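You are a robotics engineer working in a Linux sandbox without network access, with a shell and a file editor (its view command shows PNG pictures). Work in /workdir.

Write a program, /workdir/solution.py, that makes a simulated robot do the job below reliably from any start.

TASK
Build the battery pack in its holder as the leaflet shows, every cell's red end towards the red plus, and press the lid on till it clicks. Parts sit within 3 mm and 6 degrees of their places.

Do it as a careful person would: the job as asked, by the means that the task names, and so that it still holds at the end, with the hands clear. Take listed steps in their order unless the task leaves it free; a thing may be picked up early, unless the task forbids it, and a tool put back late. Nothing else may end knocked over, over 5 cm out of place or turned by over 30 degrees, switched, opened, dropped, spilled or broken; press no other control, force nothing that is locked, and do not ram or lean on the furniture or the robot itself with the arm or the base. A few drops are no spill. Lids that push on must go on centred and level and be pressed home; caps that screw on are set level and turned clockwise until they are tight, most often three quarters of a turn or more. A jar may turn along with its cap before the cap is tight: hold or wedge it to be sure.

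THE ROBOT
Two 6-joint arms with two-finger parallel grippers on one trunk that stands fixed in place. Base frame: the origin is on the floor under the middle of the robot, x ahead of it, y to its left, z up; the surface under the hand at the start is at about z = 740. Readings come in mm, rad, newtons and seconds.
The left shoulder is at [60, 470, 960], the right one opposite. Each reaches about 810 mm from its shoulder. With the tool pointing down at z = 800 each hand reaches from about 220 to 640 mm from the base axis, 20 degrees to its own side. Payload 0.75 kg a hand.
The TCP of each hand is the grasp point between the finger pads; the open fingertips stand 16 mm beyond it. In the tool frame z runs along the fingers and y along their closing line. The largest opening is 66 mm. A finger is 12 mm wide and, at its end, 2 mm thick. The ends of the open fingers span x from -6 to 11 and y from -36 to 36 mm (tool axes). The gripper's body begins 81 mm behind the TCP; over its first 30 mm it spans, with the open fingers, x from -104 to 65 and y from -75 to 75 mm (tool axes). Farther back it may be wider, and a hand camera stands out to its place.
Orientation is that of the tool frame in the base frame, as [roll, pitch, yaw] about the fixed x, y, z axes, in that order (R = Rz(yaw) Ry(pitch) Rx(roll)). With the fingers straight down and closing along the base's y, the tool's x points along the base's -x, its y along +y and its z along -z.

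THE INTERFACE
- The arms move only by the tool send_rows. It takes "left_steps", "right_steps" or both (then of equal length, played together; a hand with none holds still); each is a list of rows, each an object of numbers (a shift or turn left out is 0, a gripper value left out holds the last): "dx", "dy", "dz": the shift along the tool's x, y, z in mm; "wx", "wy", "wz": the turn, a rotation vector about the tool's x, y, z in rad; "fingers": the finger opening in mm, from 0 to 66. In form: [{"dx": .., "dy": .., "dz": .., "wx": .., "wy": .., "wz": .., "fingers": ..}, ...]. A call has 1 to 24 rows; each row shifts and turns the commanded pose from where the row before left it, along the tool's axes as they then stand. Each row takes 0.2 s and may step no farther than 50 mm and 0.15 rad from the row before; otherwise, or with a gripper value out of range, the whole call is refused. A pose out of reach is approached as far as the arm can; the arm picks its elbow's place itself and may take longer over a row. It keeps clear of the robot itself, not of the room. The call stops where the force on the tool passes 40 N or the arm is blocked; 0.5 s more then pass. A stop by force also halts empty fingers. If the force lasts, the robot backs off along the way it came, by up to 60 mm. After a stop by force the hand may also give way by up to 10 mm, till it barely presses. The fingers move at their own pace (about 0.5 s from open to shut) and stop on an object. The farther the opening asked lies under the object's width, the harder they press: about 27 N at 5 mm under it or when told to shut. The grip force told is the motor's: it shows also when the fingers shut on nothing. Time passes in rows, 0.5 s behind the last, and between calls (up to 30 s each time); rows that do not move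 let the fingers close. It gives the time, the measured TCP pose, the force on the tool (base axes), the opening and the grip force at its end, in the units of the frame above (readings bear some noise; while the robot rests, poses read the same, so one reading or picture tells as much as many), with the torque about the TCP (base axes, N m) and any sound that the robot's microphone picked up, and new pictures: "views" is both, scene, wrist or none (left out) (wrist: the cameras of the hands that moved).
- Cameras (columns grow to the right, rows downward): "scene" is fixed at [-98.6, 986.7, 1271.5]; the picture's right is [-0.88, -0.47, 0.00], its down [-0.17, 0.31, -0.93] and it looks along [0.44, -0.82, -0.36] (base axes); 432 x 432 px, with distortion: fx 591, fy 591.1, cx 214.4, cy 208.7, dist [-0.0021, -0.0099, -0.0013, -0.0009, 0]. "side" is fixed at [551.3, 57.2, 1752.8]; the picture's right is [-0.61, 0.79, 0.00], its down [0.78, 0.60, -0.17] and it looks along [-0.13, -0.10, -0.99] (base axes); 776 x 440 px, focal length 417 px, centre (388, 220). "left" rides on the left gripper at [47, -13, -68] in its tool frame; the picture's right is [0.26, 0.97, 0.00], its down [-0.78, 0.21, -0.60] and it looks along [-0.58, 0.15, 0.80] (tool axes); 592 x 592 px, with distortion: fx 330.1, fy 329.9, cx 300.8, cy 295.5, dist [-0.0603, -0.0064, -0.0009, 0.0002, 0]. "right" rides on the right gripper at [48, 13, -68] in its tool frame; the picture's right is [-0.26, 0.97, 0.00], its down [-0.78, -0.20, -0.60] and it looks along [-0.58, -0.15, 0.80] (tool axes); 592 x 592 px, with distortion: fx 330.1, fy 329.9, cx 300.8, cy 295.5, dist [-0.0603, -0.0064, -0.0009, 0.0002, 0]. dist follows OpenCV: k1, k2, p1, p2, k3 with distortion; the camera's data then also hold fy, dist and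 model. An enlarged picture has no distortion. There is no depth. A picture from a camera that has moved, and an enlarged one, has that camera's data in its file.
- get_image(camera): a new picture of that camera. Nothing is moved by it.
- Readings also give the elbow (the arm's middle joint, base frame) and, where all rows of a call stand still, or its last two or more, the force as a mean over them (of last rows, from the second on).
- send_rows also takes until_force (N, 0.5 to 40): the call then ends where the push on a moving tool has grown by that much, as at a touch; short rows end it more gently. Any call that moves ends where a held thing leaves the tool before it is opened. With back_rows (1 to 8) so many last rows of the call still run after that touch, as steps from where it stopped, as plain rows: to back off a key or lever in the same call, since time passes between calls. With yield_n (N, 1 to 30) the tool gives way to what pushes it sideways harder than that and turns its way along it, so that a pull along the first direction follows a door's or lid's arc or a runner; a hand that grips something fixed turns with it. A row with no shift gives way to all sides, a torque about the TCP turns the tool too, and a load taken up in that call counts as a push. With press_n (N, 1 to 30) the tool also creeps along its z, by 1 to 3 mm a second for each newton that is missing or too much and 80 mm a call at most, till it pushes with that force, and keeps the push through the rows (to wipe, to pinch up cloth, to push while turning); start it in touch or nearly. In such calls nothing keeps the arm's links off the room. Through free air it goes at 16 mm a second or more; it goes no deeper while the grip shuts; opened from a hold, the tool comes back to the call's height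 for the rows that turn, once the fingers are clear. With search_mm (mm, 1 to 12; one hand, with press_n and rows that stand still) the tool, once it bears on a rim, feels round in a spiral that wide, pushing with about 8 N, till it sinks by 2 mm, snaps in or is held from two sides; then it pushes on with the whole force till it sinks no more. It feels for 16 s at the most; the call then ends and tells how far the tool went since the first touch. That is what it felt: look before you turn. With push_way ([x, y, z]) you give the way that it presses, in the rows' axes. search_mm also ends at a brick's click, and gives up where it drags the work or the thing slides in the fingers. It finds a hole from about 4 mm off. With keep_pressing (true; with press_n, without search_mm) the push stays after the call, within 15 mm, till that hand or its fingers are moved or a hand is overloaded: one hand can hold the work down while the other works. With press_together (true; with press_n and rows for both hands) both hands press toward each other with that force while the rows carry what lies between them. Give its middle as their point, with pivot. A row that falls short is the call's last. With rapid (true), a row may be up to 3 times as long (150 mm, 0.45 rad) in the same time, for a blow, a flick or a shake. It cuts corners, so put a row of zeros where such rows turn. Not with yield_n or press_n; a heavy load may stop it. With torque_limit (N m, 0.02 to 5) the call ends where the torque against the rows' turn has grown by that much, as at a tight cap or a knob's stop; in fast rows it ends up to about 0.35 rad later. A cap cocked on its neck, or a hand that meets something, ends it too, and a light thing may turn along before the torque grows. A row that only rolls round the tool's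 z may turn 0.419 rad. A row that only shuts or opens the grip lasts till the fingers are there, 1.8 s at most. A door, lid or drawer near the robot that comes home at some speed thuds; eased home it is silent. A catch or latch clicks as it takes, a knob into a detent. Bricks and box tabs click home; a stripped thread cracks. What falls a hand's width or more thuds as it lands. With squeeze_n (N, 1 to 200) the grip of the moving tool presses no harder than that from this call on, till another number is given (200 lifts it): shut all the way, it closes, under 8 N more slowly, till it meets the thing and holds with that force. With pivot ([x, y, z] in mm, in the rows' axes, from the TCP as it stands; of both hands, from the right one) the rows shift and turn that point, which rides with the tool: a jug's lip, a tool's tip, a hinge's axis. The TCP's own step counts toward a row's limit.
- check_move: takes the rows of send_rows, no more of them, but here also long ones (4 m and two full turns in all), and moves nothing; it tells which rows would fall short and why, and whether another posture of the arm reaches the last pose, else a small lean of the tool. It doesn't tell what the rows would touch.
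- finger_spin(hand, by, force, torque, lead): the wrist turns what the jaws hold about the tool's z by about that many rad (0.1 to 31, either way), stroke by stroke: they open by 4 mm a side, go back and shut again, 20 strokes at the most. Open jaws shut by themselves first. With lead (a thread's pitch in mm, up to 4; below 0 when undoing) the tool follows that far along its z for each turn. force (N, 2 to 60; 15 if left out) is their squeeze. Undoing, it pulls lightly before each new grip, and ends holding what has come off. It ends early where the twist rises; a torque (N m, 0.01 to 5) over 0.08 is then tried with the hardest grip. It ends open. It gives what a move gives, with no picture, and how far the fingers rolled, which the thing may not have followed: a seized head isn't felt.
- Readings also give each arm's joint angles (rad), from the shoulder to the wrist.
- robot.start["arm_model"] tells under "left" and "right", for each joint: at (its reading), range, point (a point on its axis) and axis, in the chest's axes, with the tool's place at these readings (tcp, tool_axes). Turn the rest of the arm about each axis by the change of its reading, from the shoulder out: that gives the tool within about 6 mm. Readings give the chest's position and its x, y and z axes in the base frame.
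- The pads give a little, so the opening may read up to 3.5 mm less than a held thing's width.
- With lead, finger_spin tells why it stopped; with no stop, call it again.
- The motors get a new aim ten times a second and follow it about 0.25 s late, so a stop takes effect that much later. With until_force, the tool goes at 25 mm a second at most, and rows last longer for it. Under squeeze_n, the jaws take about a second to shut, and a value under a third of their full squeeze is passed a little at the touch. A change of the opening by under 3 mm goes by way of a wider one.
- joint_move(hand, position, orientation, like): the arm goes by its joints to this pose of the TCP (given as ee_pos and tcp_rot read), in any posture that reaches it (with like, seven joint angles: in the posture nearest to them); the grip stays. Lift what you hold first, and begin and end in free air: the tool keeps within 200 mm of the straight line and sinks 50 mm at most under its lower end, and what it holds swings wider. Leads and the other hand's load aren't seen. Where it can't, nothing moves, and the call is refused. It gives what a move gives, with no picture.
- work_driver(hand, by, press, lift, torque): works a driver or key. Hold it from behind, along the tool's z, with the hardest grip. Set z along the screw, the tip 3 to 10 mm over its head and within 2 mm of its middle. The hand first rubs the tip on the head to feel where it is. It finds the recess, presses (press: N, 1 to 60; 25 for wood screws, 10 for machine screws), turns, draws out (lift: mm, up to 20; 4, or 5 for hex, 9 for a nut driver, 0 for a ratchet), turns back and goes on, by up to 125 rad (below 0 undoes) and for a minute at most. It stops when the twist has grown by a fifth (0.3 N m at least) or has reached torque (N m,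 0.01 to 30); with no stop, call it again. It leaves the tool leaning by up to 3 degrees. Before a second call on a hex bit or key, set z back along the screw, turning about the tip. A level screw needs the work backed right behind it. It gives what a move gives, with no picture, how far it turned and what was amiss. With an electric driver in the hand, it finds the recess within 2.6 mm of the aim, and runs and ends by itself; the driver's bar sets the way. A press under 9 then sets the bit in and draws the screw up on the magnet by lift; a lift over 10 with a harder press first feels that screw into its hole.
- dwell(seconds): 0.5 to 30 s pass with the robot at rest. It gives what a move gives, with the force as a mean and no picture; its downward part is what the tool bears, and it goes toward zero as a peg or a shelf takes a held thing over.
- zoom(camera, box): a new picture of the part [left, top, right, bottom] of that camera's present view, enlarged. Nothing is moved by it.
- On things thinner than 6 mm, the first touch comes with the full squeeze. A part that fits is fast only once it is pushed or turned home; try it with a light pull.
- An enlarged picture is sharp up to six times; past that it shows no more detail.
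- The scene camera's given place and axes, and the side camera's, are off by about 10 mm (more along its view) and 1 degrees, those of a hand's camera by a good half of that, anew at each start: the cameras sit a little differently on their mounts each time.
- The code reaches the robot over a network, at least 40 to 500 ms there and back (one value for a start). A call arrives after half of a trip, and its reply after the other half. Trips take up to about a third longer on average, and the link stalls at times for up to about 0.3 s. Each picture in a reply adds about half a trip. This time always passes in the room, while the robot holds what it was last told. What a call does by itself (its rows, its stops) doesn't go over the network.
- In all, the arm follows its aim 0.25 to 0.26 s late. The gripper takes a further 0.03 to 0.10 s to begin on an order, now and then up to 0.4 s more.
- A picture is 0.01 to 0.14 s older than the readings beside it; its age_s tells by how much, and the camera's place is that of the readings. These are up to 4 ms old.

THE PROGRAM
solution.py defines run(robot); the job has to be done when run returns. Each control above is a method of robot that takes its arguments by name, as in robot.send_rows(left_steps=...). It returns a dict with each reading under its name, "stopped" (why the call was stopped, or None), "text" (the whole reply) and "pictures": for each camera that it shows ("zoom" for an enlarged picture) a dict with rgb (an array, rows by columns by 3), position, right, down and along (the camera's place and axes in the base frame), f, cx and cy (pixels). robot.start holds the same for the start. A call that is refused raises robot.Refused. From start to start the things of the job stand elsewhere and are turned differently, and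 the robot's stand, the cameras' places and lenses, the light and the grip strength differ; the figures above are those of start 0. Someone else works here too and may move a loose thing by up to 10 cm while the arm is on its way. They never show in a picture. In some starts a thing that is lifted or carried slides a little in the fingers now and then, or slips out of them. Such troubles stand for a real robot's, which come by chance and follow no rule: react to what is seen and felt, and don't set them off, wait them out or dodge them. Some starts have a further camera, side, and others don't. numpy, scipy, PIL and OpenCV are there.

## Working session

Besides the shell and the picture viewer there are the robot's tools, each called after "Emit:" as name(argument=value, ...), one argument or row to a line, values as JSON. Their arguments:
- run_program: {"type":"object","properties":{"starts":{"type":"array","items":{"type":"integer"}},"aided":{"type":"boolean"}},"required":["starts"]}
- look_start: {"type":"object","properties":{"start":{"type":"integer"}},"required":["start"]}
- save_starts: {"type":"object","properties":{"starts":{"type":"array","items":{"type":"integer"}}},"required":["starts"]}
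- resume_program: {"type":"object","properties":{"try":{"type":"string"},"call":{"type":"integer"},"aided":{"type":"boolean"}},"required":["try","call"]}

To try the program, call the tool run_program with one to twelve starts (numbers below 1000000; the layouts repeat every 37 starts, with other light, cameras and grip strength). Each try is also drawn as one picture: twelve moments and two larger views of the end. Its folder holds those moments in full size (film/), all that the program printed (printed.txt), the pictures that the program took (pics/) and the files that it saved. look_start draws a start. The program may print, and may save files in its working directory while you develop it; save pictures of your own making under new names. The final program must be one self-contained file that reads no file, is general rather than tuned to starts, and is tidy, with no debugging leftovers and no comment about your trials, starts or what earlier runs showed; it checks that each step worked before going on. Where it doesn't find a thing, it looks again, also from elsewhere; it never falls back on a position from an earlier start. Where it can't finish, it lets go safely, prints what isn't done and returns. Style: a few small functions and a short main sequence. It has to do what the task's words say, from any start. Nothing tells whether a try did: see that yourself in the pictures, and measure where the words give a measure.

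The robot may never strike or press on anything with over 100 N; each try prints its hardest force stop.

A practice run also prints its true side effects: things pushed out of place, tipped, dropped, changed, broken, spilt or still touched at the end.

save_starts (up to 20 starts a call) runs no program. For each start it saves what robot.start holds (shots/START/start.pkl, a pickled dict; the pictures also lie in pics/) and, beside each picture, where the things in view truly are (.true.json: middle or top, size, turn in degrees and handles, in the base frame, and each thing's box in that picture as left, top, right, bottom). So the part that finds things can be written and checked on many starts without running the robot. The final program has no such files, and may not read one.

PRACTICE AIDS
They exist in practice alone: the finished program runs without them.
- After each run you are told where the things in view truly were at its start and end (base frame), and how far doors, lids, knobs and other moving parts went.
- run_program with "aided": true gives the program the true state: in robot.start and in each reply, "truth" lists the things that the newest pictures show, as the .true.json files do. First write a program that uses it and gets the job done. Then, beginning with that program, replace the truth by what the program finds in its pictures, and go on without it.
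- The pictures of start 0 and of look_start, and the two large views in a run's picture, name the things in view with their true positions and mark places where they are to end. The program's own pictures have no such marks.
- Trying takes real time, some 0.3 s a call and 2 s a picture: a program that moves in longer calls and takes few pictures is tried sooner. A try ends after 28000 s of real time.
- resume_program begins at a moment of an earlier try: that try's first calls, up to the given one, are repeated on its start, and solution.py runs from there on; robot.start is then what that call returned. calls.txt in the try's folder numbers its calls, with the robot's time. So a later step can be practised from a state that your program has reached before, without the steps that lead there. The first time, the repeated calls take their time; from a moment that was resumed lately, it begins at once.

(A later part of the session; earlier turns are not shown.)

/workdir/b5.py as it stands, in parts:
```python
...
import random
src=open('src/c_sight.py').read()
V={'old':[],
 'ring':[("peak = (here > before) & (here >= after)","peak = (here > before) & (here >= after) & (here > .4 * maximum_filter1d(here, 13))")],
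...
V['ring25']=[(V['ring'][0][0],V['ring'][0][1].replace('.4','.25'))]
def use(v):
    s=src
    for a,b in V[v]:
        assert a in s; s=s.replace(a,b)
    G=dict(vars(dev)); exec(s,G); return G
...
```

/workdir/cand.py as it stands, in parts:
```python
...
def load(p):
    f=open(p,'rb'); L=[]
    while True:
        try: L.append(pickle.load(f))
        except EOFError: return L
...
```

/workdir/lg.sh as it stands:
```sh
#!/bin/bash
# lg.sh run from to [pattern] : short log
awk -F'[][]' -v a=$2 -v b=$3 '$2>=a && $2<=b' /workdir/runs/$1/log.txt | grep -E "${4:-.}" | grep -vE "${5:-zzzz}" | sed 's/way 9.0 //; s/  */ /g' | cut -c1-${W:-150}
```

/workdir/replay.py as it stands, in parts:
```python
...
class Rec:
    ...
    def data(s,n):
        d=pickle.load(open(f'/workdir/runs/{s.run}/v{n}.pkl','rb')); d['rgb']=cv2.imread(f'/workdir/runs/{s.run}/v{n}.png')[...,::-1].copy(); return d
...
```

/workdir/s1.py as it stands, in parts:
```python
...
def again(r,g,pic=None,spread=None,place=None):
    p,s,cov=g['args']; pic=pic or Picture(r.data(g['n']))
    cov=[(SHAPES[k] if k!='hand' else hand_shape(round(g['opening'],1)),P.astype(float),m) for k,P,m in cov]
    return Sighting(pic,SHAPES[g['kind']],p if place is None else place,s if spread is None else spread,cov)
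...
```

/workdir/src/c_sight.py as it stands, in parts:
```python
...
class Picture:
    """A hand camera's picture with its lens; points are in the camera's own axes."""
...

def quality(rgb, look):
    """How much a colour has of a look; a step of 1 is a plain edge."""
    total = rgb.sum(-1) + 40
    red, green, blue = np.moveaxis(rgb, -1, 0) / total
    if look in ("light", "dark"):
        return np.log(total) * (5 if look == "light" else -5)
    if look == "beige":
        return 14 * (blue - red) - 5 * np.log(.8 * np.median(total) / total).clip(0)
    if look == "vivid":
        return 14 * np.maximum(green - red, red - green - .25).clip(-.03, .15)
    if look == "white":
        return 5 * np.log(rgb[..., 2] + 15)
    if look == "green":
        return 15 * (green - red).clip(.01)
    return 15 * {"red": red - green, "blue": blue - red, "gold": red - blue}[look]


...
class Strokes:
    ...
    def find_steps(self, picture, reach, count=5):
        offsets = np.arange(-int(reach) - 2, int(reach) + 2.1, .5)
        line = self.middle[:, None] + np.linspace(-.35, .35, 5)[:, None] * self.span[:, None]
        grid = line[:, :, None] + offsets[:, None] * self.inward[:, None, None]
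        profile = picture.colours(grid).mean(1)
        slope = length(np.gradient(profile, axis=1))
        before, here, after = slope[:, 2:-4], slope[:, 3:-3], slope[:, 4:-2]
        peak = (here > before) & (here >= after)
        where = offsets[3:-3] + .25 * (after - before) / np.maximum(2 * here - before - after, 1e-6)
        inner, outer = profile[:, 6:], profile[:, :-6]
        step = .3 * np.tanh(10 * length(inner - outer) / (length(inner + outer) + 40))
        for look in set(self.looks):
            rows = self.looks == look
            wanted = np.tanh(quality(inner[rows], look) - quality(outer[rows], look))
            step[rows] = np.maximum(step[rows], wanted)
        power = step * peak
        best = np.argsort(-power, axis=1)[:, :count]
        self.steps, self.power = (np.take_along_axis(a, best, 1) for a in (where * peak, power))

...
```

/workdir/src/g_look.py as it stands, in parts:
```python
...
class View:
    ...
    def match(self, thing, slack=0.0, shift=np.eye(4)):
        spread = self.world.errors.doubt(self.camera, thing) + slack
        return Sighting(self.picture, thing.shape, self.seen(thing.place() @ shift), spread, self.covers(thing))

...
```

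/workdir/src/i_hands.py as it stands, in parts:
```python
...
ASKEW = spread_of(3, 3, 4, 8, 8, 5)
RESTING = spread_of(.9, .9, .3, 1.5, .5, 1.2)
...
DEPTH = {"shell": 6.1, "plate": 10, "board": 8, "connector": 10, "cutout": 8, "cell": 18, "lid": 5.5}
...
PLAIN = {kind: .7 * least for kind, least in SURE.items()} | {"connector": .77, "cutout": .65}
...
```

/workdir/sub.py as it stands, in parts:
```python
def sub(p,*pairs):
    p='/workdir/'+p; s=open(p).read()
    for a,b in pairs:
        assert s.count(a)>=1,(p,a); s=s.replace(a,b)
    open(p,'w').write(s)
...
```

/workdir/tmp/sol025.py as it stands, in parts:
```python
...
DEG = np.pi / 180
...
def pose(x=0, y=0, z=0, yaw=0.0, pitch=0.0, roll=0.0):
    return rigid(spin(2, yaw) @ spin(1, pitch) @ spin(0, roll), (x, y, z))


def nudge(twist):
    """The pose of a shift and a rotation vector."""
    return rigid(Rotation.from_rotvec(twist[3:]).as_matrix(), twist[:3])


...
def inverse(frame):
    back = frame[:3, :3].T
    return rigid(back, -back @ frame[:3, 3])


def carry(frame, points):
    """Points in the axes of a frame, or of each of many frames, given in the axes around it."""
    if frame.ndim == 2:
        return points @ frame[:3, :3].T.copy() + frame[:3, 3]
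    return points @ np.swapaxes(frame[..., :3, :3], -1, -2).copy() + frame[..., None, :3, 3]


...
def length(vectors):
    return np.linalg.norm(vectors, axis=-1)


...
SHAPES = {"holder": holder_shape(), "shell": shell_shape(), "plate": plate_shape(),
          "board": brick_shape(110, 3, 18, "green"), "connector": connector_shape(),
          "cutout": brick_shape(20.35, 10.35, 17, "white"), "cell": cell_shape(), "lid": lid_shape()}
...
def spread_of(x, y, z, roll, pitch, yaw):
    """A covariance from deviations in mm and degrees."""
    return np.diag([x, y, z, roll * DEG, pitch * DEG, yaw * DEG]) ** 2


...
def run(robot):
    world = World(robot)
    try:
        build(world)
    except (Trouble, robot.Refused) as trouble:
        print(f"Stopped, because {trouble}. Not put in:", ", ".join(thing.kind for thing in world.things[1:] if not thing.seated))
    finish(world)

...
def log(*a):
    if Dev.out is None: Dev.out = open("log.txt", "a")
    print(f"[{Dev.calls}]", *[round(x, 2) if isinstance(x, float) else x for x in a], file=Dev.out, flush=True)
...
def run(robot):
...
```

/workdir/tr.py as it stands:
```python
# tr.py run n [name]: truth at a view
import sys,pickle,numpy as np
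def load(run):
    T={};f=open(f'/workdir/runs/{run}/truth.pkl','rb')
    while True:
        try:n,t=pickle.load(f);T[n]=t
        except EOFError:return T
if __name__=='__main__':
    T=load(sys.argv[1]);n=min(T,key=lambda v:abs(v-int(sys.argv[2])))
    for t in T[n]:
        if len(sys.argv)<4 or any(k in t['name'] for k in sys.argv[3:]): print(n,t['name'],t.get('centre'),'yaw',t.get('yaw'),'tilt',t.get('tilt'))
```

```bash
cd /workdir; cat > e2.py <<'E'
from sub import *
sub('src/c_sight.py',('''def quality(rgb, look):
    """How much a colour has of a look; a step of 1 is a plain edge."""
    total = rgb.sum(-1) + 40
    red, green, blue = np.moveaxis(rgb, -1, 0) / total
''','''def quality(rgb, look, at_edge=False):
    """How much a colour has of a look; a step of 1 is a plain edge. Tints bleed into the dark beside an edge."""
    total = rgb.sum(-1) + 40
    red, green, blue = np.moveaxis(rgb, -1, 0) / (375 if at_edge else total)
'''),('np.tanh(quality(inner[rows], look) - quality(outer[rows], look))','np.tanh(quality(inner[rows], look, True) - quality(outer[rows], look, True))'))
E
python e2.py; python - <<'E'
s=open('/workdir/b5.py').read()
a=s.index("V={'old'"); b=s.index("def use(v)")
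s=s[:a]+"V={'old':[('(375 if at_edge else total)','total')],'new':[],'300':[('375','280')]}\n"+s[b:]
open('/workdir/b5.py','w').write(s)
E
python b5.py; cat > b6.py <<'E'
# all seat checks again: upright and askew supports, with truth
from s1 import *
def g1(run):
    r=Rec(run); out=[]; T={}
    f=open(f'runs/{run}/truth.pkl','rb')
    while True:
        try: n,t=pickle.load(f); T[n]=t
        except EOFError: break
    L=open(f'runs/{run}/log.txt').read().split('\n'); k=-1
    for i,l in enumerate(L):
        if re.match(r'\[\d+\]   (see|NOT) ',l): k+=1
        w=l.split()
        if len(w)>2 and w[1]=='INSPECT': break
        if len(w)>2 and w[1]=='rest' and w[2] in sys.argv[2:]:
            g=r.S[k]; kind=w[2]; miss=np.array([float(x) for x in re.findall(r'-?[\d.]+(?:e[-+]?\d+)?',l.split('True')[-1].split('False')[-1])])*[1,1,1,DEG,DEG,DEG]
            P=g['place']@inverse(nudge(miss)); pic=Picture(r.data(g['n'])); h=SHAPES[kind].high[0]; d=DEPTH[kind]/2; c=SHAPES[kind].corners
            up=again(r,g,pic,RESTING+spread_of(.3,.3,.3,.1,.1,.1),P)
            A=max((again(r,g,pic,ASKEW,P@pose(z=d*abs(s),pitch=s*d/h)) for s in(-1,0,1)),key=lambda s:s.support)
            fake=[again(r,g,pic,RESTING+spread_of(.3,.3,.3,.1,.1,.1),P@inverse(pose(z=d,pitch=s*d/h))).support for s in(-1,1)]
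            out.append((run[-3:],g['n'],kind,w[3],up.support,up.amount,A.support,length(carry(inverse(P)@A.place,c)-c).max(),max(fake)))
    return out
R=sum(Pool(2).map(g1,[os.path.basename(d) for d in sorted(glob.glob(f'runs/{sys.argv[1]}_start*'))]),[])
for kind in sys.argv[2:]:
    X=[x for x in R if x[2]==kind]; q=(0,.05,.25,.5,.75,.95,1)
    print(kind,len(X),'up',np.quantile([x[4] for x in X],q),'fake',np.quantile([x[8] for x in X],q))
    for x in X:
        if x[4]<.77 and x[6]>x[4]+.12 and x[7]>5 or x[4]<PLAIN[kind]: print('  ',x[0],x[1],x[3],'up %.2f/%d askew %.2f off %.1f'%x[4:8])
E
python b6.py 025 cell board
```

```text
holder  24
   old     sup [0.48 0.58 0.64 0.75] gain [0.   0.01 0.03] off [0.86 1.38 1.51]
   new     sup [0.38 0.49 0.57 0.62] gain [0.   0.01 0.01] off [0.77 1.4  5.34]
   300     sup [0.44 0.55 0.61 0.67] gain [0.   0.01 0.01] off [0.81 1.4  1.98]
shell  24
   old     sup [0.28 0.64 0.69 0.75] gain [0.   0.04 0.17] off [1.13 2.09 4.39]
   new     sup [0.28 0.63 0.69 0.75] gain [0.   0.04 0.17] off [1.14 2.09 4.36]
   300     sup [0.28 0.64 0.69 0.75] gain [0.   0.04 0.17] off [1.13 2.09 4.4 ]
plate  24
   old     sup [0.28 0.68 0.82 0.96] gain [0.05 0.35 0.66] off [1.93 2.69 5.4 ]
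   new     sup [0.28 0.68 0.82 0.96] gain [0.05 0.35 0.66] off [1.93 2.69 5.4 ]
   300     sup [0.28 0.68 0.82 0.96] gain [0.05 0.35 0.66] off [1.93 2.69 5.4 ]
plate held 16
   old     sup [0.74 0.94 0.96 0.98] gain [0.   0.01 0.13] off [0.9  1.55 2.57]
   new     sup [0.74 0.94 0.96 0.98] gain [0.   0.01 0.13] off [0.9  1.55 2.57]
   300     sup [0.74 0.94 0.96 0.98] gain [0.   0.01 0.13] off [0.9  1.55 2.57]
board  22
   old     sup [0.3  0.47 0.57 0.69] gain [0.03 0.3  0.46] off [2.97 4.49 5.33]
   new     sup [0.43 0.71 0.81 0.89] gain [0.01 0.06 0.2 ] off [1.16 1.68 2.39]
   300     sup [0.5  0.81 0.88 0.94] gain [0.01 0.07 0.22] off [1.22 1.71 2.38]
board held 15
   old     sup [0.65 0.66 0.67 0.73] gain [0.01 0.06 0.08] off [1.44 2.03 2.61]
   new     sup [0.63 0.64 0.66 0.71] gain [0.04 0.08 0.1 ] off [1.9  2.27 3.18]
   300     sup [0.63 0.67 0.71 0.74] gain [0.04 0.11 0.11] off [2.08 2.57 3.38]
connector  22
   old     sup [0.86 0.89 0.94 0.98] gain [0.02 0.06 0.09] off [0.89 1.11 1.38]
   new     sup [0.87 0.91 0.95 0.98] gain [0.02 0.06 0.08] off [1.03 1.15 1.35]
   300     sup [0.9  0.92 0.95 0.98] gain [0.02 0.06 0.09] off [1.02 1.15 1.34]
connector held 22
   old     sup [0.89 0.91 0.93 0.97] gain [0.01 0.02 0.04] off [0.68 1.25 1.44]
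   new     sup [0.9  0.91 0.93 0.97] gain [0.01 0.03 0.04] off [1.03 1.43 2.96]
   300     sup [0.9  0.92 0.93 0.97] gain [0.01 0.02 0.03] off [1.03 1.46 2.95]
cutout  22
   old     sup [0.77 0.94 0.97 0.99] gain [0.02 0.03 0.14] off [1.16 1.61 2.06]
   new     sup [0.77 0.94 0.97 0.99] gain [0.02 0.03 0.14] off [1.16 1.61 2.06]
   300     sup [0.77 0.94 0.97 0.99] gain [0.02 0.03 0.14] off [1.16 1.61 2.06]
cell  110
   old     sup [0.27 0.51 0.66 0.84] gain [0.04 0.4  0.51] off [2.48 5.54 6.94]
   new     sup [0.37 0.64 0.82 0.93] gain [0.02 0.34 0.53] off [1.71 2.44 4.4 ]
   300     sup [0.4  0.68 0.86 0.95] gain [0.03 0.33 0.54] off [1.74 2.47 4.6 ]
cell held 22
   old     sup [0.67 0.71 0.76 0.87] gain [0.01 0.05 0.06] off [0.74 1.27 2.48]
   new     sup [0.64 0.71 0.76 0.85] gain [0.01 0.04 0.05] off [0.8  1.48 2.49]
   300     sup [0.7  0.76 0.81 0.88] gain [0.01 0.05 0.06] off [0.78 1.33 2.54]
lid  20
   old     sup [0.37 0.76 0.81 0.88] gain [0.   0.14 0.47] off [2.09 5.8  9.01]
   new     sup [0.37 0.76 0.81 0.88] gain [0.   0.14 0.47] off [2.09 5.8  9.01]
   300     sup [0.37 0.76 0.81 0.88] gain [0.   0.14 0.47] off [2.09 5.8  9.01]
lid held 8
   old     sup [0.64 0.67 0.69 0.82] gain [0.03 0.12 0.12] off [2.84 3.44 6.23]
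   new     sup [0.64 0.67 0.69 0.82] gain [0.03 0.12 0.12] off [2.84 3.44 6.23]
   300     sup [0.64 0.67 0.69 0.82] gain [0.03 0.12 0.12] off [2.84 3.44 6.23]
cell 311 up [0.   0.19 0.6  0.88 0.92 0.96 0.98] fake [0.   0.05 0.31 0.5  0.64 0.75 0.85]
   109 905 False up 0.44/24 askew 0.74 off 20.0
   109 908 False up 0.47/20 askew 0.80 off 18.9
   109 911 False up 0.57/25 askew 0.86 off 21.5
   109 913 False up 0.59/17 askew 0.89 off 8.7
   109 1024 False up 0.56/14 askew 0.79 off 5.6
   109 1024 False up 0.75/8 askew 0.92 off 21.3
   109 1026 False up 0.49/29 askew 0.91 off 19.3
   109 1030 False up 0.54/32 askew 0.83 off 14.3
   109 1032 True up 0.51/22 askew 0.84 off 21.5
   t75 1803 False up 0.44/27 askew 0.73 off 19.4
   t75 1805 False up 0.38/14 askew 0.88 off 18.4
   t75 1809 False up 0.40/21 askew 0.74 off 20.8
   t75 1811 False up 0.38/13 askew 0.78 off 9.7
   t75 1814 False up 0.40/14 askew 0.83 off 17.8
   t76 560 False up 0.41/20 askew 0.65 off 13.1
   t76 687 False up 0.40/15 askew 0.59 off 6.9
   t76 689 True up 0.45/12 askew 0.65 off 6.5
   t76 973 False up 0.43/7 askew 0.62 off 14.6
   t76 973 False up 0.44/8 askew 0.67 off 7.4
   t76 973 False up 0.60/14 askew 0.92 off 7.2
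   t76 973 False up 0.62/22 askew 0.80 off 6.4
   t76 973 False up 0.68/23 askew 0.93 off 6.5
   t76 975 False up 0.00/0 askew 0.00 off 18.3
   t76 975 False up 0.00/0 askew 0.00 off 18.3
   t87 1170 False up 0.46/23 askew 0.94 off 18.9
   t87 1172 False up 0.65/24 askew 0.93 off 18.1
   t87 1175 False up 0.60/27 askew 0.89 off 14.0
   t87 1177 True up 0.64/21 askew 0.87 off 10.2
   t89 1231 False up 0.45/32 askew 0.82 off 18.4
   t89 1233 False up 0.52/26 askew 0.89 off 14.0
   t89 1238 False up 0.68/22 askew 0.88 off 14.8
   t89 1240 False up 0.60/20 askew 0.87 off 10.4
   t89 1244 False up 0.62/21 askew 0.90 off 20.8
   t89 1264 False up 0.25/15 askew 0.88 off 20.8
   t89 1266 False up 0.25/16 askew 0.78 off 20.9
   t89 1270 False up 0.30/22 askew 0.84 off 16.3
   t89 1272 False up 0.31/12 askew 0.86 off 8.1
   t89 1276 False up 0.17/17 askew 0.86 off 21.4
   t89 1280 False up 0.21/13 askew 0.83 off 22.0
   t89 1282 False up 0.25/15 askew 0.86 off 21.6
   t89 1286 False up 0.31/20 askew 0.86 off 16.8
   t89 1288 False up 0.29/12 askew 0.88 off 8.1
   t89 1292 False up 0.19/18 askew 0.85 off 21.7
   t89 1302 False up 0.14/6 askew 0.61 off 20.9
   t89 1304 False up 0.22/15 askew 0.84 off 21.8
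   t89 1308 False up 0.30/20 askew 0.85 off 16.3
   t89 1310 False up 0.30/12 askew 0.86 off 8.1
   t89 1314 False up 0.20/17 askew 0.84 off 21.7
   t89 1324 False up 0.18/6 askew 0.64 off 20.9
   t89 1326 False up 0.21/15 askew 0.85 off 19.3
   t89 1330 False up 0.27/24 askew 0.88 off 15.4
   t89 1332 False up 0.30/12 askew 0.87 off 8.0
   t89 1336 False up 0.15/18 askew 0.84 off 21.4
   t89 1346 False up 0.17/5 askew 0.65 off 20.9
   t89 1348 False up 0.21/15 askew 0.87 off 21.6
   t89 1352 False up 0.30/19 askew 0.85 off 16.4
   t89 1354 False up 0.28/12 askew 0.87 off 8.3
   t89 1358 False up 0.16/19 askew 0.84 off 21.8
   t89 1368 False up 0.00/0 askew 0.00 off 18.3
   t89 1370 False up 0.20/15 askew 0.86 off 21.8
   t89 1374 False up 0.32/19 askew 0.86 off 16.2
   t89 1376 False up 0.30/12 askew 0.86 off 7.9
   t89 1380 False up 0.17/19 askew 0.83 off 22.0
   t89 1390 False up 0.00/0 askew 0.00 off 18.3
   t89 1392 False up 0.21/15 askew 0.84 off 21.5
   t89 1396 False up 0.29/22 askew 0.88 off 16.5
   t89 1398 False up 0.28/12 askew 0.87 off 8.0
   t89 1402 False up 0.17/19 askew 0.84 off 22.1
   t89 1412 False up 0.00/0 askew 0.00 off 18.3
   t89 1414 False up 0.22/15 askew 0.86 off 21.8
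   t89 1418 False up 0.29/22 askew 0.84 off 16.0
   t89 1420 False up 0.29/12 askew 0.88 off 8.2
   t89 1424 False up 0.18/15 askew 0.83 off 21.5
   t89 1434 False up 0.00/0 askew 0.00 off 18.3
   t89 1436 False up 0.20/15 askew 0.86 off 21.5
   t89 1440 False up 0.27/17 askew 0.85 off 16.4
   t89 1442 False up 0.28/12 askew 0.87 off 8.0
   t89 1446 False up 0.20/14 askew 0.85 off 21.3
   t98 972 False up 0.51/18 askew 0.86 off 19.2
   t98 974 False up 0.40/16 askew 0.88 off 15.6
   t98 977 False up 0.33/15 askew 0.69 off 20.2
   t98 979 False up 0.32/10 askew 0.67 off 19.5
   t98 985 False up 0.13/3 askew 0.80 off 18.6
   t98 987 False up 0.41/9 askew 0.78 off 18.0
   t98 990 False up 0.33/15 askew 0.67 off 20.3
   t98 992 False up 0.23/9 askew 0.68 off 19.5
board 21 up [0.5  0.67 0.75 0.79 0.88 0.9  0.94] fake [0.42 0.62 0.74 0.8  0.86 0.89 0.93]
```

```bash
cd /workdir; cat > e2.py <<'E'
from sub import *
sub('src/c_sight.py',('''(375 if at_edge else total)''','''(280 if at_edge and look in ("red", "green") else total)'''))
E
python e2.py; python show.py s=1.3 cols=4 lines=0 gain=1 pad=15 025_start109 905:cell 1030:cell 025_start75 1805:cell 025_start87 1172:cell 025_start89 1233:cell 1282:cell 025_start98 974:cell 990:cell; for a in "109 905" "109 1032" "75 1803" "87 1170" "89 1231" "89 1282" "98 972" "98 992"; do set -- $a; echo $1 $(python tr.py 025_start$1 $2 cell | grep -v -E "7(55|60).0\]"); done
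```

```text
109
109
75
87 1170 lithium cell [493.0, 61.0, 769.0] yaw -90.0 tilt 19
89 1231 lithium cell [444.0, -57.0, 769.0] yaw -90.0 tilt 19
89 1282 lithium cell [448.0, -56.0, 769.0] yaw -96.0 tilt 33
98 972 lithium cell [422.0, -177.0, 769.0] yaw -90.0 tilt 19
98 992 lithium cell [422.0, -177.0, 769.0] yaw -90.0 tilt 19
```

View /workdir/tmp/m.png

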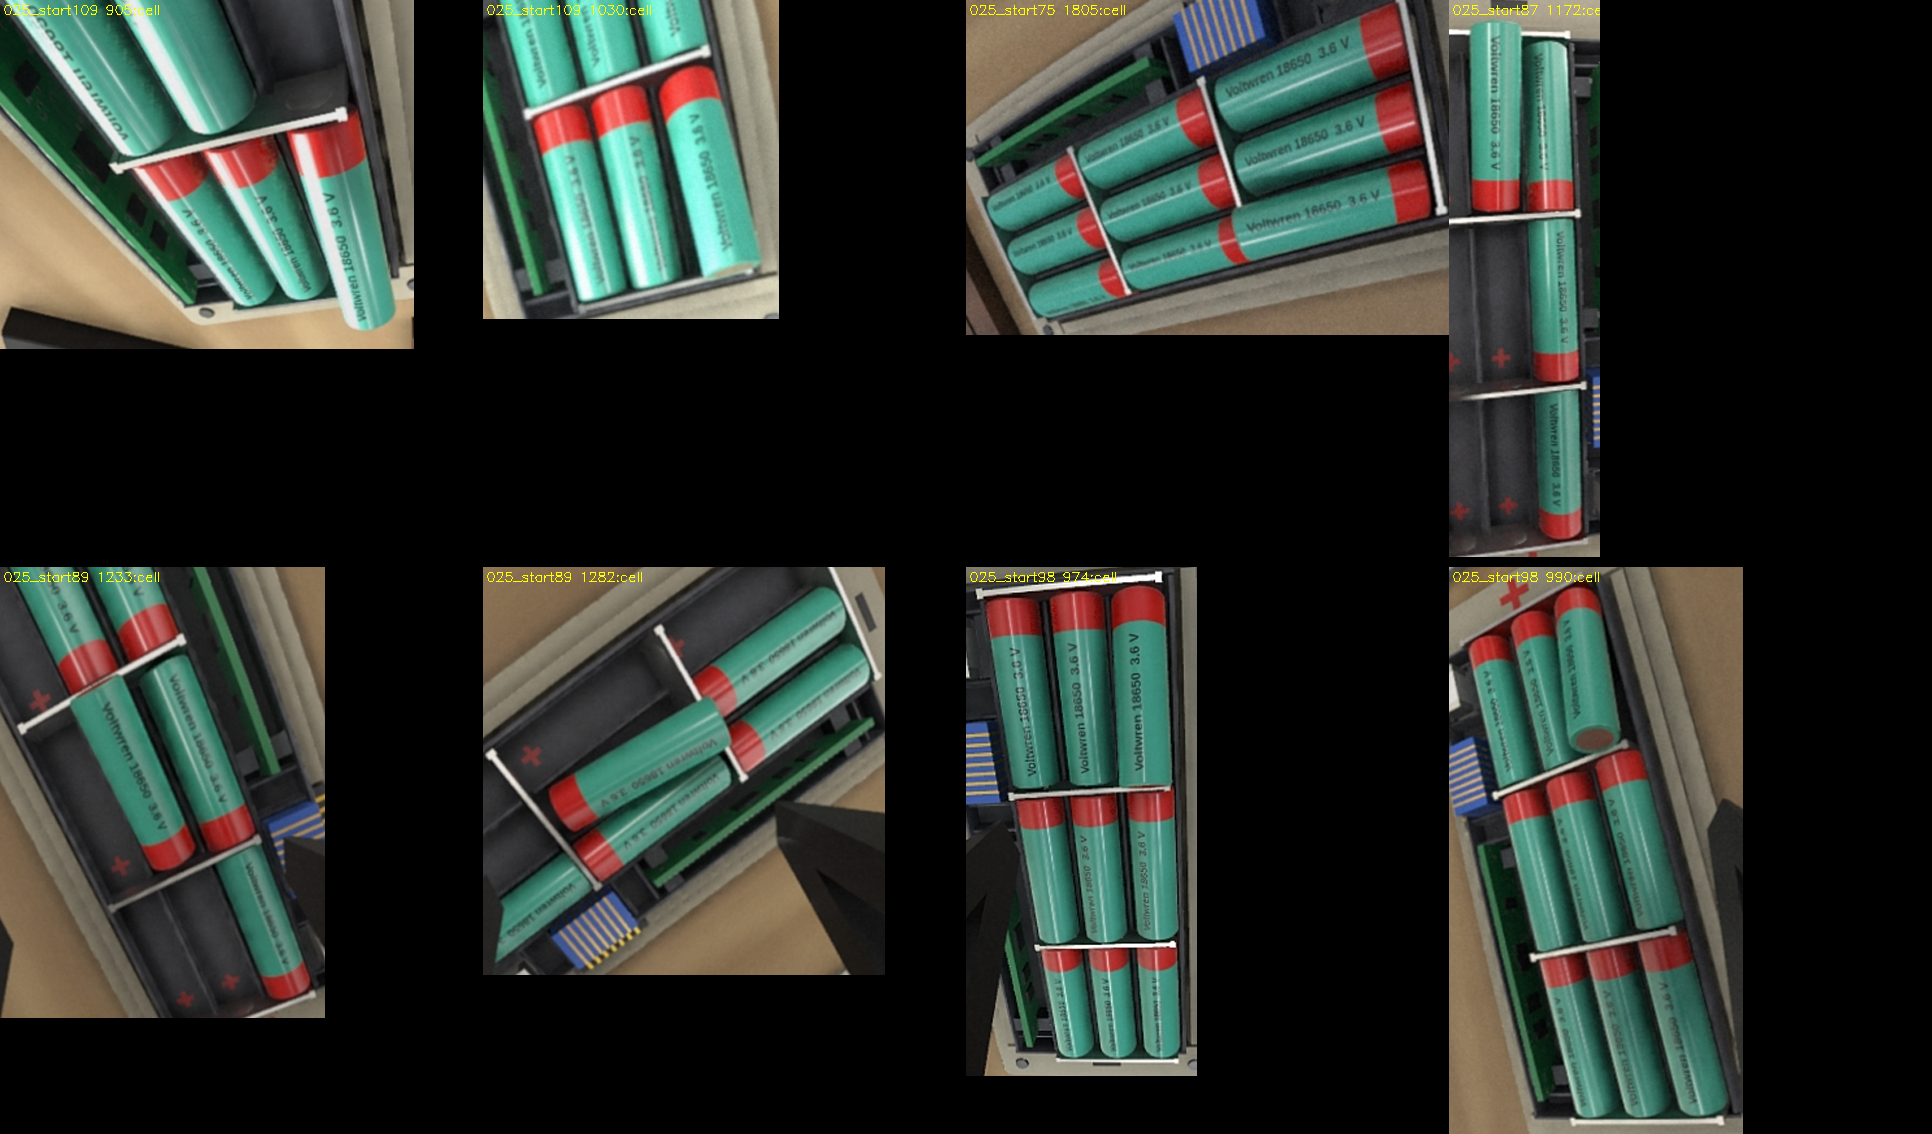

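```bash
cd /workdir; W=175 ./lg.sh 025_start89 1215 1231 "above|down|TRUE|easiest|grasp"; W=175 ./lg.sh 025_start89 1244 1262 "" "see (plate|holder|shell|board|conn|cut)|NOT" | cut -c1-175 | head -40; python st.py 025 3000 | grep -E "start(75|109|98|87)" | sed 's/.*\(\[[0-9]*\]cell[^[]*\[[0-9]*\]cell[^[]*\[[0-9]*\]cell[^[]*\[[0-9]*\]cell[^[]*\[[0-9]*\]lid.*\)/\1/'
```

```text
[1216] TRUE cell off [ 1.52 -0.2 0.71] rel [-1.35 -0.13 1.18] tilt 9 mine 1.0 yaw -0.6
[1223] above [-0.23 0.05 0.2 0.52 -0.66 0.07]
[1226] down 11.0 [-1.18 0.41 -6.91 0.89 -0.12 -0.03]
[1244] view right tool (463.4 -97.4 894.9 | 164.4 -14.0 164.0) open 65.7
[1244] see cell 0.59/18 (466.2 12.6 760.3 | 0.3 0.4 -89.3) [-0.03 0.01 0.06 -0.06 -0.07 0. ]
[1244] see cell 0.64/19 (443.8 12.2 760.1 | 0.6 0.3 -89.2) [-0.03 0.09 0.09 0.02 0.01 -0.03]
[1244] see cell 0.42/21 (467.0 -57.5 760.1 | 0.1 0.6 -89.3) [-0.08 0.21 0.18 -0.17 0.11 0. ]
[1244] see cell 0.49/7 (467.9 -125.7 759.9 | -0.6 0.1 -89.4) [-0.03 0.12 0.07 -0.05 0.03 -0.03]
[1244] rest cell False [-2.72 -0.35 9.66 1.43 18.09 -0.03]
[1244] LOST cell (444.9 -57.4 759.8 | 0.0 0.1 -89.3)
[1244] PLAN cell 2.06 right at (444.5 -54.7 769.5 | 1.5 18.2 -89.1) grip (0.8 0.0 11.8 | 0.0 21.0 0.0) direct True
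[1245] F r t2587 miss -2 -6 -3 -8 10 0 | lag -6 32 -12 -11 15 -4 | F [15. 9. -6.] step 23 -10 433 548 -615 688 
[1247] view right tool (443.6 -58.4 819.2 | 177.8 -39.4 92.1) open 65.7
[1247] see cell 0.80/38 (444.4 -54.6 769.6 | 1.6 18.1 -89.3) [-0.09 -0.12 0.17 0.2 -0.07 -0.19]
[1249] F r t2593 miss 0 -2 2 5 -5 -6 | lag -3 -8 11 2 0 -2 | F [-10. -7. 5.] step 2 27 -2 18 -15 -24 
[1249] square [ 0.11 -0.79 0.62 0.3 -0.1 0.05]
[1250] S r t2594 miss -2 -2 0 4 -3 -7 | lag -5 -7 8 1 1 -2 | F [-1. -2. 4.] step 3 9 -2 8 -5 -8 [0.57 1.89 0.14]
[1251] S r t2595 miss 1 0 8 1 -2 0 | lag -2 5 0 -2 3 5 | F [8. 4. 1.] step 0 0 11 16 -7 -20 [-2.22 -2.06 0.35]
[1252] S r t2596 miss 0 -1 3 -4 3 2 | lag -2 -6 11 -3 5 2 | F [-12. -10. 5.] step 0 13 -14 0 0 0 [-1.01 -1.35 0.3 ]
[1253] S r t2598 miss 1 -1 -3 -3 -1 4 | lag -2 -7 5 -6 4 8 | F [-12. -11. 5.] step 0 10 -9 1 -1 0 [ 1.87 0.39 -0.3 ]
[1254] S r t2599 miss -1 0 0 0 1 2 | lag 2 -6 8 -3 4 6 | F [-10. -6. 4.] step -1 8 -2 6 0 -13 [0.24 0.8 0.54]
[1255] S r t2600 miss 1 -1 0 2 0 -3 | lag 3 -6 7 0 4 1 | F [-5. -3. 4.] step 0 9 -1 9 -3 -12 [0.56 0.4 1.04]
[1256] S r t2601 miss -1 0 1 -2 2 1 | lag 2 -5 8 -5 7 5 | F [-8. -6. 5.] step 0 9 -1 8 -4 -10 [-1. 0.02 1.29]
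[1257] S r t2602 miss 0 1 -1 -2 2 3 | lag 2 -4 6 -5 6 7 | F [-8. -6. 6.] step 0 4 -1 5 -3 -6 [-0.17 0.22 0.58]
[1257] reach [ 0.23 0.24 -0.55]
[1258] grasp cell 17.1 (0.2 0.0 11.3 | 0.0 21.2 0.0) was (0.2 1.7 11.3 | 0.6 21.2 0.3)
[1259] F r t2606 miss 0 -5 5 -6 -4 10 | lag 2 35 -4 -3 -10 6 | F [10. 8. -8.] step 0 -31 2 -32 15 40 
[1260] TEXT ['stopped in row 1 (right hand): the held thing left the tool; the commanded pose is now the measured one']
[1260] F r t2607 miss 0 37 3 38 -27 -46 | lag 0 0 0 0 0 0 | F [-3. -2. 1.] step 0 -37 -3 -39 29 46 
[1260] LOST cell (446.2 -56.2 784.6 | 2.2 17.9 -89.6)
[1260] SETBACK the cell is not in the hand
[1261] F r t2609 miss -1 -16 0 2 -4 -5 | lag -1 23 0 5 -9 -9 | F [14. 10. -8.] step 0 -30 0 -32 17 40 
[1262] F r t2611 miss -1 -14 3 3 0 -8 | lag -2 24 11 6 -5 -12 | F [ 2. 2. -8.] step 0 -24 -2 -46 30 61 
start75  [77]shelL>:t [109]shelL:x*5+ [200]platL:+ [232]platL:+ [265]platL:axxaax+ [348]platL>:t [374]platR:xax*5at [485]platR:xxxaxaxxt [596]platR:x*5aaat [713]platR:+ [745]boarL:+ [779]connL:a+xaa+aat [885]connR:xaxx+?? [975]cutoL>:t [1005]cutoR:a+ [1050]cellR>:t [1077]cellL:+ [1112]cellR>:FLS [1136]cellR>:t [1164]cellL:xx+ [1223]cellR:axa*6t [1376]cellR:+ [1412]cellR>:t [1442]cellL:+ [1478]cellR>:t [1507]cellL:+ [1543]cellR>:t [1574]cellR:+ [1614]cellR>:t [1642]cellL:+ [1674]cellR>:LS [1684]cellR>:t [1712]cellL:xx+ [1768]cellR:+?*5L [1814]cellR:xxxa+ [1891]INSP [1900]lidL:+F
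start87  [80]shelR:x+ [127]platL:xax*6t [242]platL:+ [271]platL:xx+ [325]platL:ax*4a+ [405]platL>:t [430]platR:x*4axxxt [548]platR:x*8t [661]platR:+ [692]boarL:x+ [742]connL:a+ [781]cutoL>:t [807]cutoR:x*4axxxt [908]cutoR:xxx+ [961]cellR:xaxx+ [1037]cellR:+ [1066]cellR:x*4+ [1139]cellR:+??? [1177]cellR:+ [1214]cellR:x+ [1259]cellR>:t [1289]cellL:+ [1328]cellR:x*4+ [1405]cellR:x*4+ [1477]INSP [1482]lidL>:t [1514]lidR:xxxax*4t [1645]lidR:xxxaxaaatL [1801]lidL:+F
start98  [76]shelR:x+ [117]platL:r*14S [146]platL:rS [168]platL:rS [174]platL:xx+ [226]platL>:t [252]platR:+ [289]platL>:t [316]platR:x+ [362]platL>:t [389]platR:+ [425]boarR:+ [459]connR:LS [479]connL>:t [509]connR:+ [542]cutoR:aa+ [594]cellR:+ [627]cellR:FLS [649]cellR:+ [682]cellR:x+? [731]cellR:+ [762]cellR:x+ [806]cellR:xxx+ [869]cellR:+ [902]cellR:+ [934]cellR:+?*4 [982]INSP [995]lidL:ax+F
start109  [96]shelR:+ [133]platL:a+ [176]platL:xx+ [221]platL>:t [247]platR:+ [280]platL>:t [309]platR:+ [345]boarL:x+ [387]connL>:t [412]connR:x+ [455]cutoL>:t [482]cutoR:aa+ [541]cellR:+ [576]cellR:ax+?? [635]cellR:+ [673]cellR:aa+?? [730]cellR:+?*5L [776]cellR:FLS [796]cellR:axa+ [861]cellR:x+?*4 [916]cellR:+?*5L [960]cellR:LS?? [986]cellR:+ [1021]INSP [1032]lidL:HL [1049]lidL>:t [1079]lidR:x*5a+(snap)
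```

```bash
cd /workdir; W=175 ./lg.sh 025_start89 1262 1300 "PLAN|rest|LOST|SETB" | head -30; W=175 ./lg.sh 025_start98 968 1100 "rest cell|press|above|down|TEXT" | cut -c1-150; tail -12 runs/025_start98/log.txt; python - <<E
import cv2,glob
f=sorted(glob.glob('/workdir/runs/025_start98/v*.png'),key=lambda s:int(s.split('/v')[-1][:-4])); print(f[-8:])
E
```

```text
[1264] rest cell False [-3.86 3.35 8.83 1.49 17.14 -5.81]
[1266] rest cell False [-2.81 2.38 -0.9 -0.13 8.69 -4.93]
[1270] rest cell False [-0.95 2.69 -0.33 -0.1 11.75 -5.01]
[1272] rest cell False [-0.74 2.66 -1. -0.06 11.19 -5. ]
[1276] rest cell False [-3.89 3.4 9.26 1.17 17.85 -5.71]
[1276] LOST cell (444.8 -57.3 759.8 | 0.0 0.1 -89.3)
[1276] PLAN cell inf left at (447.5 -56.3 759.5 | -0.6 11.8 -94.4) grip (-25.9 0.0 13.0 | 0.0 -49.0 0.0) direct True
[1276] LOST lid (624.0 205.5 740.4 | 0.1 -0.4 169.4)
[1276] LOST cell (293.7 -270.6 754.3 | 0.0 0.1 -93.2)
[1276] LOST cell (327.0 -357.2 753.7 | 0.0 0.0 -93.5)
[1276] LOST cell (365.4 -359.4 753.3 | 0.0 0.0 -93.1)
[1276] LOST cell (332.4 -272.6 751.6 | -0.0 0.0 -93.2)
[1276] LOST cell (447.5 -56.3 759.5 | -0.6 11.8 -94.4)
[1276] SETBACK no cell was found within reach
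[1280] rest cell False [-3.87 3.3 9.65 0.79 17.96 -5.43]
[1282] rest cell False [-3.9 3.4 9.27 1.14 17.82 -5.56]
[1286] rest cell False [-0.85 2.62 -0.78 -0.25 11.12 -5. ]
[1288] rest cell False [-0.8 2.71 -1. -0.06 10.99 -5.15]
[1292] rest cell False [-3.84 3.34 9.58 1.42 17.6 -5.67]
[1292] LOST cell (444.9 -57.2 759.8 | 0.0 0.1 -89.3)
[1298] PLAN cell inf left at (447.5 -56.3 759.0 | -0.7 11.2 -94.4) grip (-25.9 0.0 13.0 | 0.0 -49.0 0.0) direct True
[1298] LOST lid (623.8 206.1 740.3 | 0.1 -0.4 169.4)
[1298] LOST cell (294.6 -270.8 753.8 | -0.0 0.0 -93.6)
[1298] LOST cell (333.0 -273.2 752.8 | -0.0 0.0 -93.5)
[1298] LOST cell (327.9 -358.8 751.0 | -0.0 0.0 -93.4)
[1298] LOST cell (366.3 -361.0 751.2 | 0.0 0.0 -93.6)
[1298] LOST cell (447.5 -56.3 759.0 | -0.7 11.2 -94.4)
[1298] SETBACK no cell was found within reach
[972] rest cell False [-0.99 0.25 9.07 0.23 17.12 0.25]
[974] rest cell False [-0.91 0.38 6.68 2.6 14.24 -0.14]
[977] rest cell False [-1.66 -0.04 10.04 -0.06 17.12 0.62]
[979] rest cell False [-1.44 0.3 9.4 0.41 16.95 0.53]
[982] rest cell True [ 0.57 -0.05 0.03 -0. 0.04 0.82]
[985] rest cell True [ 0.23 0.13 -0.01 -0. 0.01 0.14]
[985] rest cell True [ 0.18 0.2 0.01 -0. -0. -0.01]
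[985] rest cell False [-1.14 0.58 8.96 -0.27 16.39 0.35]
[985] rest cell True [-0.43 -0.02 -0.01 -0.01 0.01 0.07]
[985] rest cell True [-0.14 -0.42 0. 0.02 0.02 0.04]
[985] rest cell True [-0.63 0.3 -0.02 0.02 0.06 -0. ]
[985] rest cell True [ 0.33 0.14 -0.01 -0. 0.03 0.13]
[985] rest cell True [ 0.62 -0.04 -0.02 -0. 0.05 0.17]
[985] rest cell True [ 0.32 -0.4 0.05 0.01 0.02 0.1 ]
[987] rest cell False [-0.58 0.52 8.39 -0.07 16.18 -0.06]
[990] rest cell False [-1.73 -0.12 9.95 1.1 17.16 0.44]
[992] rest cell False [-1.45 0.19 9.3 0.49 17.2 0.53]
[995] rest cell True [0.29 0.19 0.04 0. 0.03 0.73]
[1035] above [-0.59 1.13 3.28 0.39 -0.21 0.03]
[1048] above [-0.13 -0.25 1.14 0.55 -0.51 -0.04]
[1049] down 5.5 [ 0.58 0.04 -0.95 0.55 -0.51 -0.04]
[1059] above [-0.32 -0.27 0.01 -0.08 0.16 0.24]
[1061] down 5.5 [ 0.68 -0.22 -4.18 0.01 0.17 0.18]
[1062] TEXT ['-']
[1062] press 8 (1.7 0.8 8.1 | 0.2 -0.4 0.2) [-15.1, 17.6, 12.9] [0.07, -0.14, 0.13] [-1.26 0.06 -2.75 8.08 -0.89 -8.49] 12.9
[1063] TEXT ['-']
[1063] press 14 (1.8 0.9 8.0 | 0.2 -0.5 0.2) [-15.0, 21.2, 16.8] [0.08, -0.12, -0.01] [ -1.84 0.68 -1.84 12.96 -2.5 -13.57] 12.9
[1064] TEXT ['heard: snap', 'stops so far: 1, the hardest at 40 N', 'stopped in row 4 (left hand): the force on the tool passed its limit at 40 N (the
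[1064] press 20 (1.1 -0.2 6.9 | -0.0 -0.4 -0.2) [-1.9, 3.5, 3.2] [-0.19, -0.32, 0.37] [0. 0. 0. 0. 0. 0.] 12.9
[1065] TEXT ['stops so far: 1, the hardest at 40 N']
[1066] TEXT ['stops so far: 1, the hardest at 40 N']
[1067] TEXT ['stops so far: 1, the hardest at 40 N']
[1068] TEXT ['stops so far: 1, the hardest at 40 N']
[1070] TEXT ['stops so far: 1, the hardest at 40 N']
[1070] plate True True (447.9 -216.5 759.6 | 0.1 0.1 -1.1) (103.7 -10.3 11.5 | 0.1 -0.1 89.8)
[1070] plate True True (451.1 -9.7 759.9 | 0.2 0.1 -0.9) (-103.2 -10.5 11.6 | 0.2 -0.1 90.0)
[1070] plate True True (450.1 -78.0 759.8 | -0.0 0.1 -0.5) (-34.8 -10.3 11.5 | -0.1 -0.1 90.4)
[1070] cell True True (472.7 -44.4 760.0 | -0.3 0.2 -90.9) (-68.8 11.7 11.8 | -0.1 0.1 0.0)
[1070] cell True True (470.5 -182.3 759.9 | -0.2 0.1 -90.9) (69.1 11.7 11.8 | -0.0 0.0 0.0)
[1070] cell True True (426.1 -182.1 759.9 | -0.2 0.1 -91.3) (69.6 -32.7 11.6 | 0.0 0.0 -0.4)
[1070] cell True True (471.4 -112.7 760.0 | -0.1 0.1 -90.8) (-0.5 11.5 11.8 | 0.1 0.1 0.1)
[1070] cell True True (447.4 -181.9 759.9 | -0.2 0.1 -90.9) (69.1 -11.4 11.7 | -0.0 0.0 0.1)
[1070] cell True True (449.3 -112.4 760.0 | -0.2 0.1 -90.8) (-0.4 -10.6 11.8 | 0.0 0.1 0.1)
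[1070] cell True True (450.4 -44.1 760.1 | -0.4 0.2 -90.9) (-68.7 -10.5 11.8 | -0.2 0.1 0.0)
[1070] cell True True (427.9 -44.0 760.1 | -0.2 0.3 -90.7) (-68.5 -33.1 11.8 | 0.0 0.3 0.2)
[1070] cell True True (426.2 -112.9 760.0 | -0.2 0.2 -90.8) (0.4 -33.6 11.7 | 0.1 0.1 0.1)
['/workdir/runs/025_start98/v995.png', '/workdir/runs/025_start98/v1000.png', '/workdir/runs/025_start98/v1015.png', '/workdir/runs/025_start98/v1019.png', '/workdir/runs/025_start98/v1021.png', '/workdir/runs/025_start98/v1039.png', '/workdir/runs/025_start98/v1053.png', '/workdir/runs/025_start98/v1069.png']
```

```bash
cd /workdir; W=165 ./lg.sh 025_start76 1000 1054 "view|lid|table" | head -24; echo; W=200 ./lg.sh 025_start98 117 130 "" "see|NOT" | head -20
```

```text
[1005] table [-0.45 -0.05 2.51 1.13 -0.4 -0.53]
[1010] view left tool (391.8 40.0 815.8 | 176.5 -19.7 81.2) open 65.7
[1010] NOT lid 0.38/117 (400.4 74.6 740.0 | -1.2 -0.5 -100.7) [-0.45 2.89 -0.01 -1.17 -0.47 -0.66]
[1012] view left tool (397.4 71.4 833.2 | -180.0 -0.8 100.1) open 65.7
[1012] NOT lid 0.29/112 (399.7 75.3 739.8 | -1.4 -0.6 -100.5) [-1. 2.09 -0.16 -1.42 -0.58 -0.54]
[1015] view right tool (407.1 19.5 821.0 | 162.1 -28.0 128.9) open 66.0
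[1015] NOT lid 0.31/110 (395.7 75.0 740.0 | 1.7 1.7 -100.1) [ 0.02 -1.78 0.04 1.65 1.74 -0.16]
[1017] view right tool (405.1 2.1 866.2 | 162.3 -28.1 128.7) open 66.0
[1017] NOT lid 0.27/101 (396.0 74.8 739.7 | 1.8 0.4 -100.1) [ 0.14 -1.44 -0.34 1.82 0.43 -0.05]
[1020] view left tool (417.1 117.2 881.1 | -164.4 -14.1 -163.7) open 65.7
[1020] NOT lid 0.33/110 (394.5 75.3 740.8 | 0.7 0.4 -99.9) [-0.09 -2.96 0.84 0.66 0.4 0.07]
[1020] LOST lid (397.4 74.7 740.0 | -0.0 0.0 -100.0)
[1022] view left tool (414.0 125.3 918.3 | -164.3 -14.3 -163.7) open 65.7
[1022] see lid 0.87/97 way 0.9 (377.4 78.8 741.2 | 1.1 -0.2 80.0) 
[1022] NOT lid 0.34/79 way 1.0 (317.3 95.2 739.4 | -0.1 -0.2 169.6) 
[1022] NOT lid 0.06/46 way 0.8 (649.3 121.9 739.8 | -0.0 -0.1 101.0) 
[1022] PLAN lid 8.89 left at (377.6 78.8 740.7 | 0.8 -0.2 80.0) grip (-33.8 1.3 35.2 | 6.4 20.9 -177.7) direct True
[1025] view left tool (371.3 43.4 813.7 | 173.8 -20.9 82.1) open 65.7
[1025] see lid 0.87/119 (377.0 78.8 741.9 | 0.4 -0.2 80.0) [-0.12 0.61 1.12 -0.47 -0.03 -0.05]
[1034] grasp lid 13.3 (-33.8 0.0 35.1 | 0.0 21.1 180.0) was (-33.8 1.8 35.0 | 6.4 21.0 -177.6)
[1037] view left tool (369.1 44.8 813.1 | 173.8 -21.2 82.2) open 13.3
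[1037] see lid 0.87/77 (377.0 78.1 777.8 | -1.1 0.2 80.1) [ 0.06 1.8 -0.46 4.77 0.42 0.12]
[1040] view left tool (402.3 86.9 794.3 | 174.3 -20.8 -98.3) open 13.0
[1040] see lid 0.64/76 (394.7 54.7 757.9 | -0.6 0.4 -100.1) [-0.47 0.19 -0.68 -0.1 -0.13 0.09]

[117] view right tool (446.0 -119.2 806.1 | -179.7 -5.1 89.2) open 66.0
[117] rest shell True [ 0.12 -0.11 0.96 -0.24 0.16 0.01]
[117] CHECKPOINT shell real 490 cpu 47
[117] PLAN plate 3.26 left at (326.7 208.5 755.0 | -0.0 0.0 -14.3) grip (-10.4 0.0 17.3 | 0.0 28.0 180.0) direct True
[119] F r t258 miss -6 15 9 11 -6 -8 | lag -3 16 0 14 -11 -3 | F [10. 4. 2.] step -417 -1103 826 -83 329 -2261 
[121] F l t267 miss -1 -6 -3 -14 7 0 | lag -4 -17 -12 -11 12 -4 | F [ 2. -3. 6.] step 675 597 186 -1072 -1005 -1444 
[123] view left tool (320.4 208.6 811.5 | -179.9 -28.9 -14.9) open 66.0
[125] F l t271 miss -2 -41 4 12 5 -30 | lag -2 -51 -7 14 11 -34 | F [-2. 8. 26.] step 0 84 0 -186 -39 206 
[125] square [-10.26 -1.8 9.98 0.8 -1.52 -0.34]
[126] TEXT ["left hand out of reach, approached as far as the arm can: row 6 (row 6: the arm would meet the robot's body; short by 3.0 mm and 0.0 rad)"]
[126] F l t273 miss -4 -29 -7 55 10 -73 | lag -7 -39 2 58 15 -77 | F [ 2. 8. 22.] step 2 41 -4 -12 -5 30 
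[126] square [-9.13 -1.05 7.22 0.22 -0.79 -0.37]
[127] TEXT ["left hand out of reach, approached as far as the arm can: row 1 (row 1: the arm would meet the robot's body; short by 5.0 mm and 0.017 rad)"]
[127] F l t274 miss -4 -29 -8 51 8 -72 | lag -7 -40 -17 54 13 -77 | F [ 2. 6. 24.] step 4 29 7 -55 -10 73 
[127] square [-9.8 -1.86 7.41 0.4 -0.9 -0.54]
[128] TEXT ["left hand out of reach, approached as far as the arm can: row 4 (row 4: the arm would meet the robot's body; short by 3.0 mm and 0.017 rad)"]
[128] F l t275 miss -6 -27 -10 72 12 -84 | lag -10 -38 -19 75 17 -88 | F [ 2. 14. 23.] step 4 29 8 -51 -8 72 
[128] square [-9.22 -0.29 6.72 0. -0.57 0.1 ]
[129] TEXT ["left hand out of reach, approached as far as the arm can: row 4 (row 4: the arm would meet the robot's body; short by 3.0 mm and 0.0 rad)"]
[129] F l t277 miss -6 -25 -11 79 16 -86 | lag -9 -36 -20 82 21 -90 | F [ 3. 13. 21.] step 6 27 10 -72 -12 84 
```

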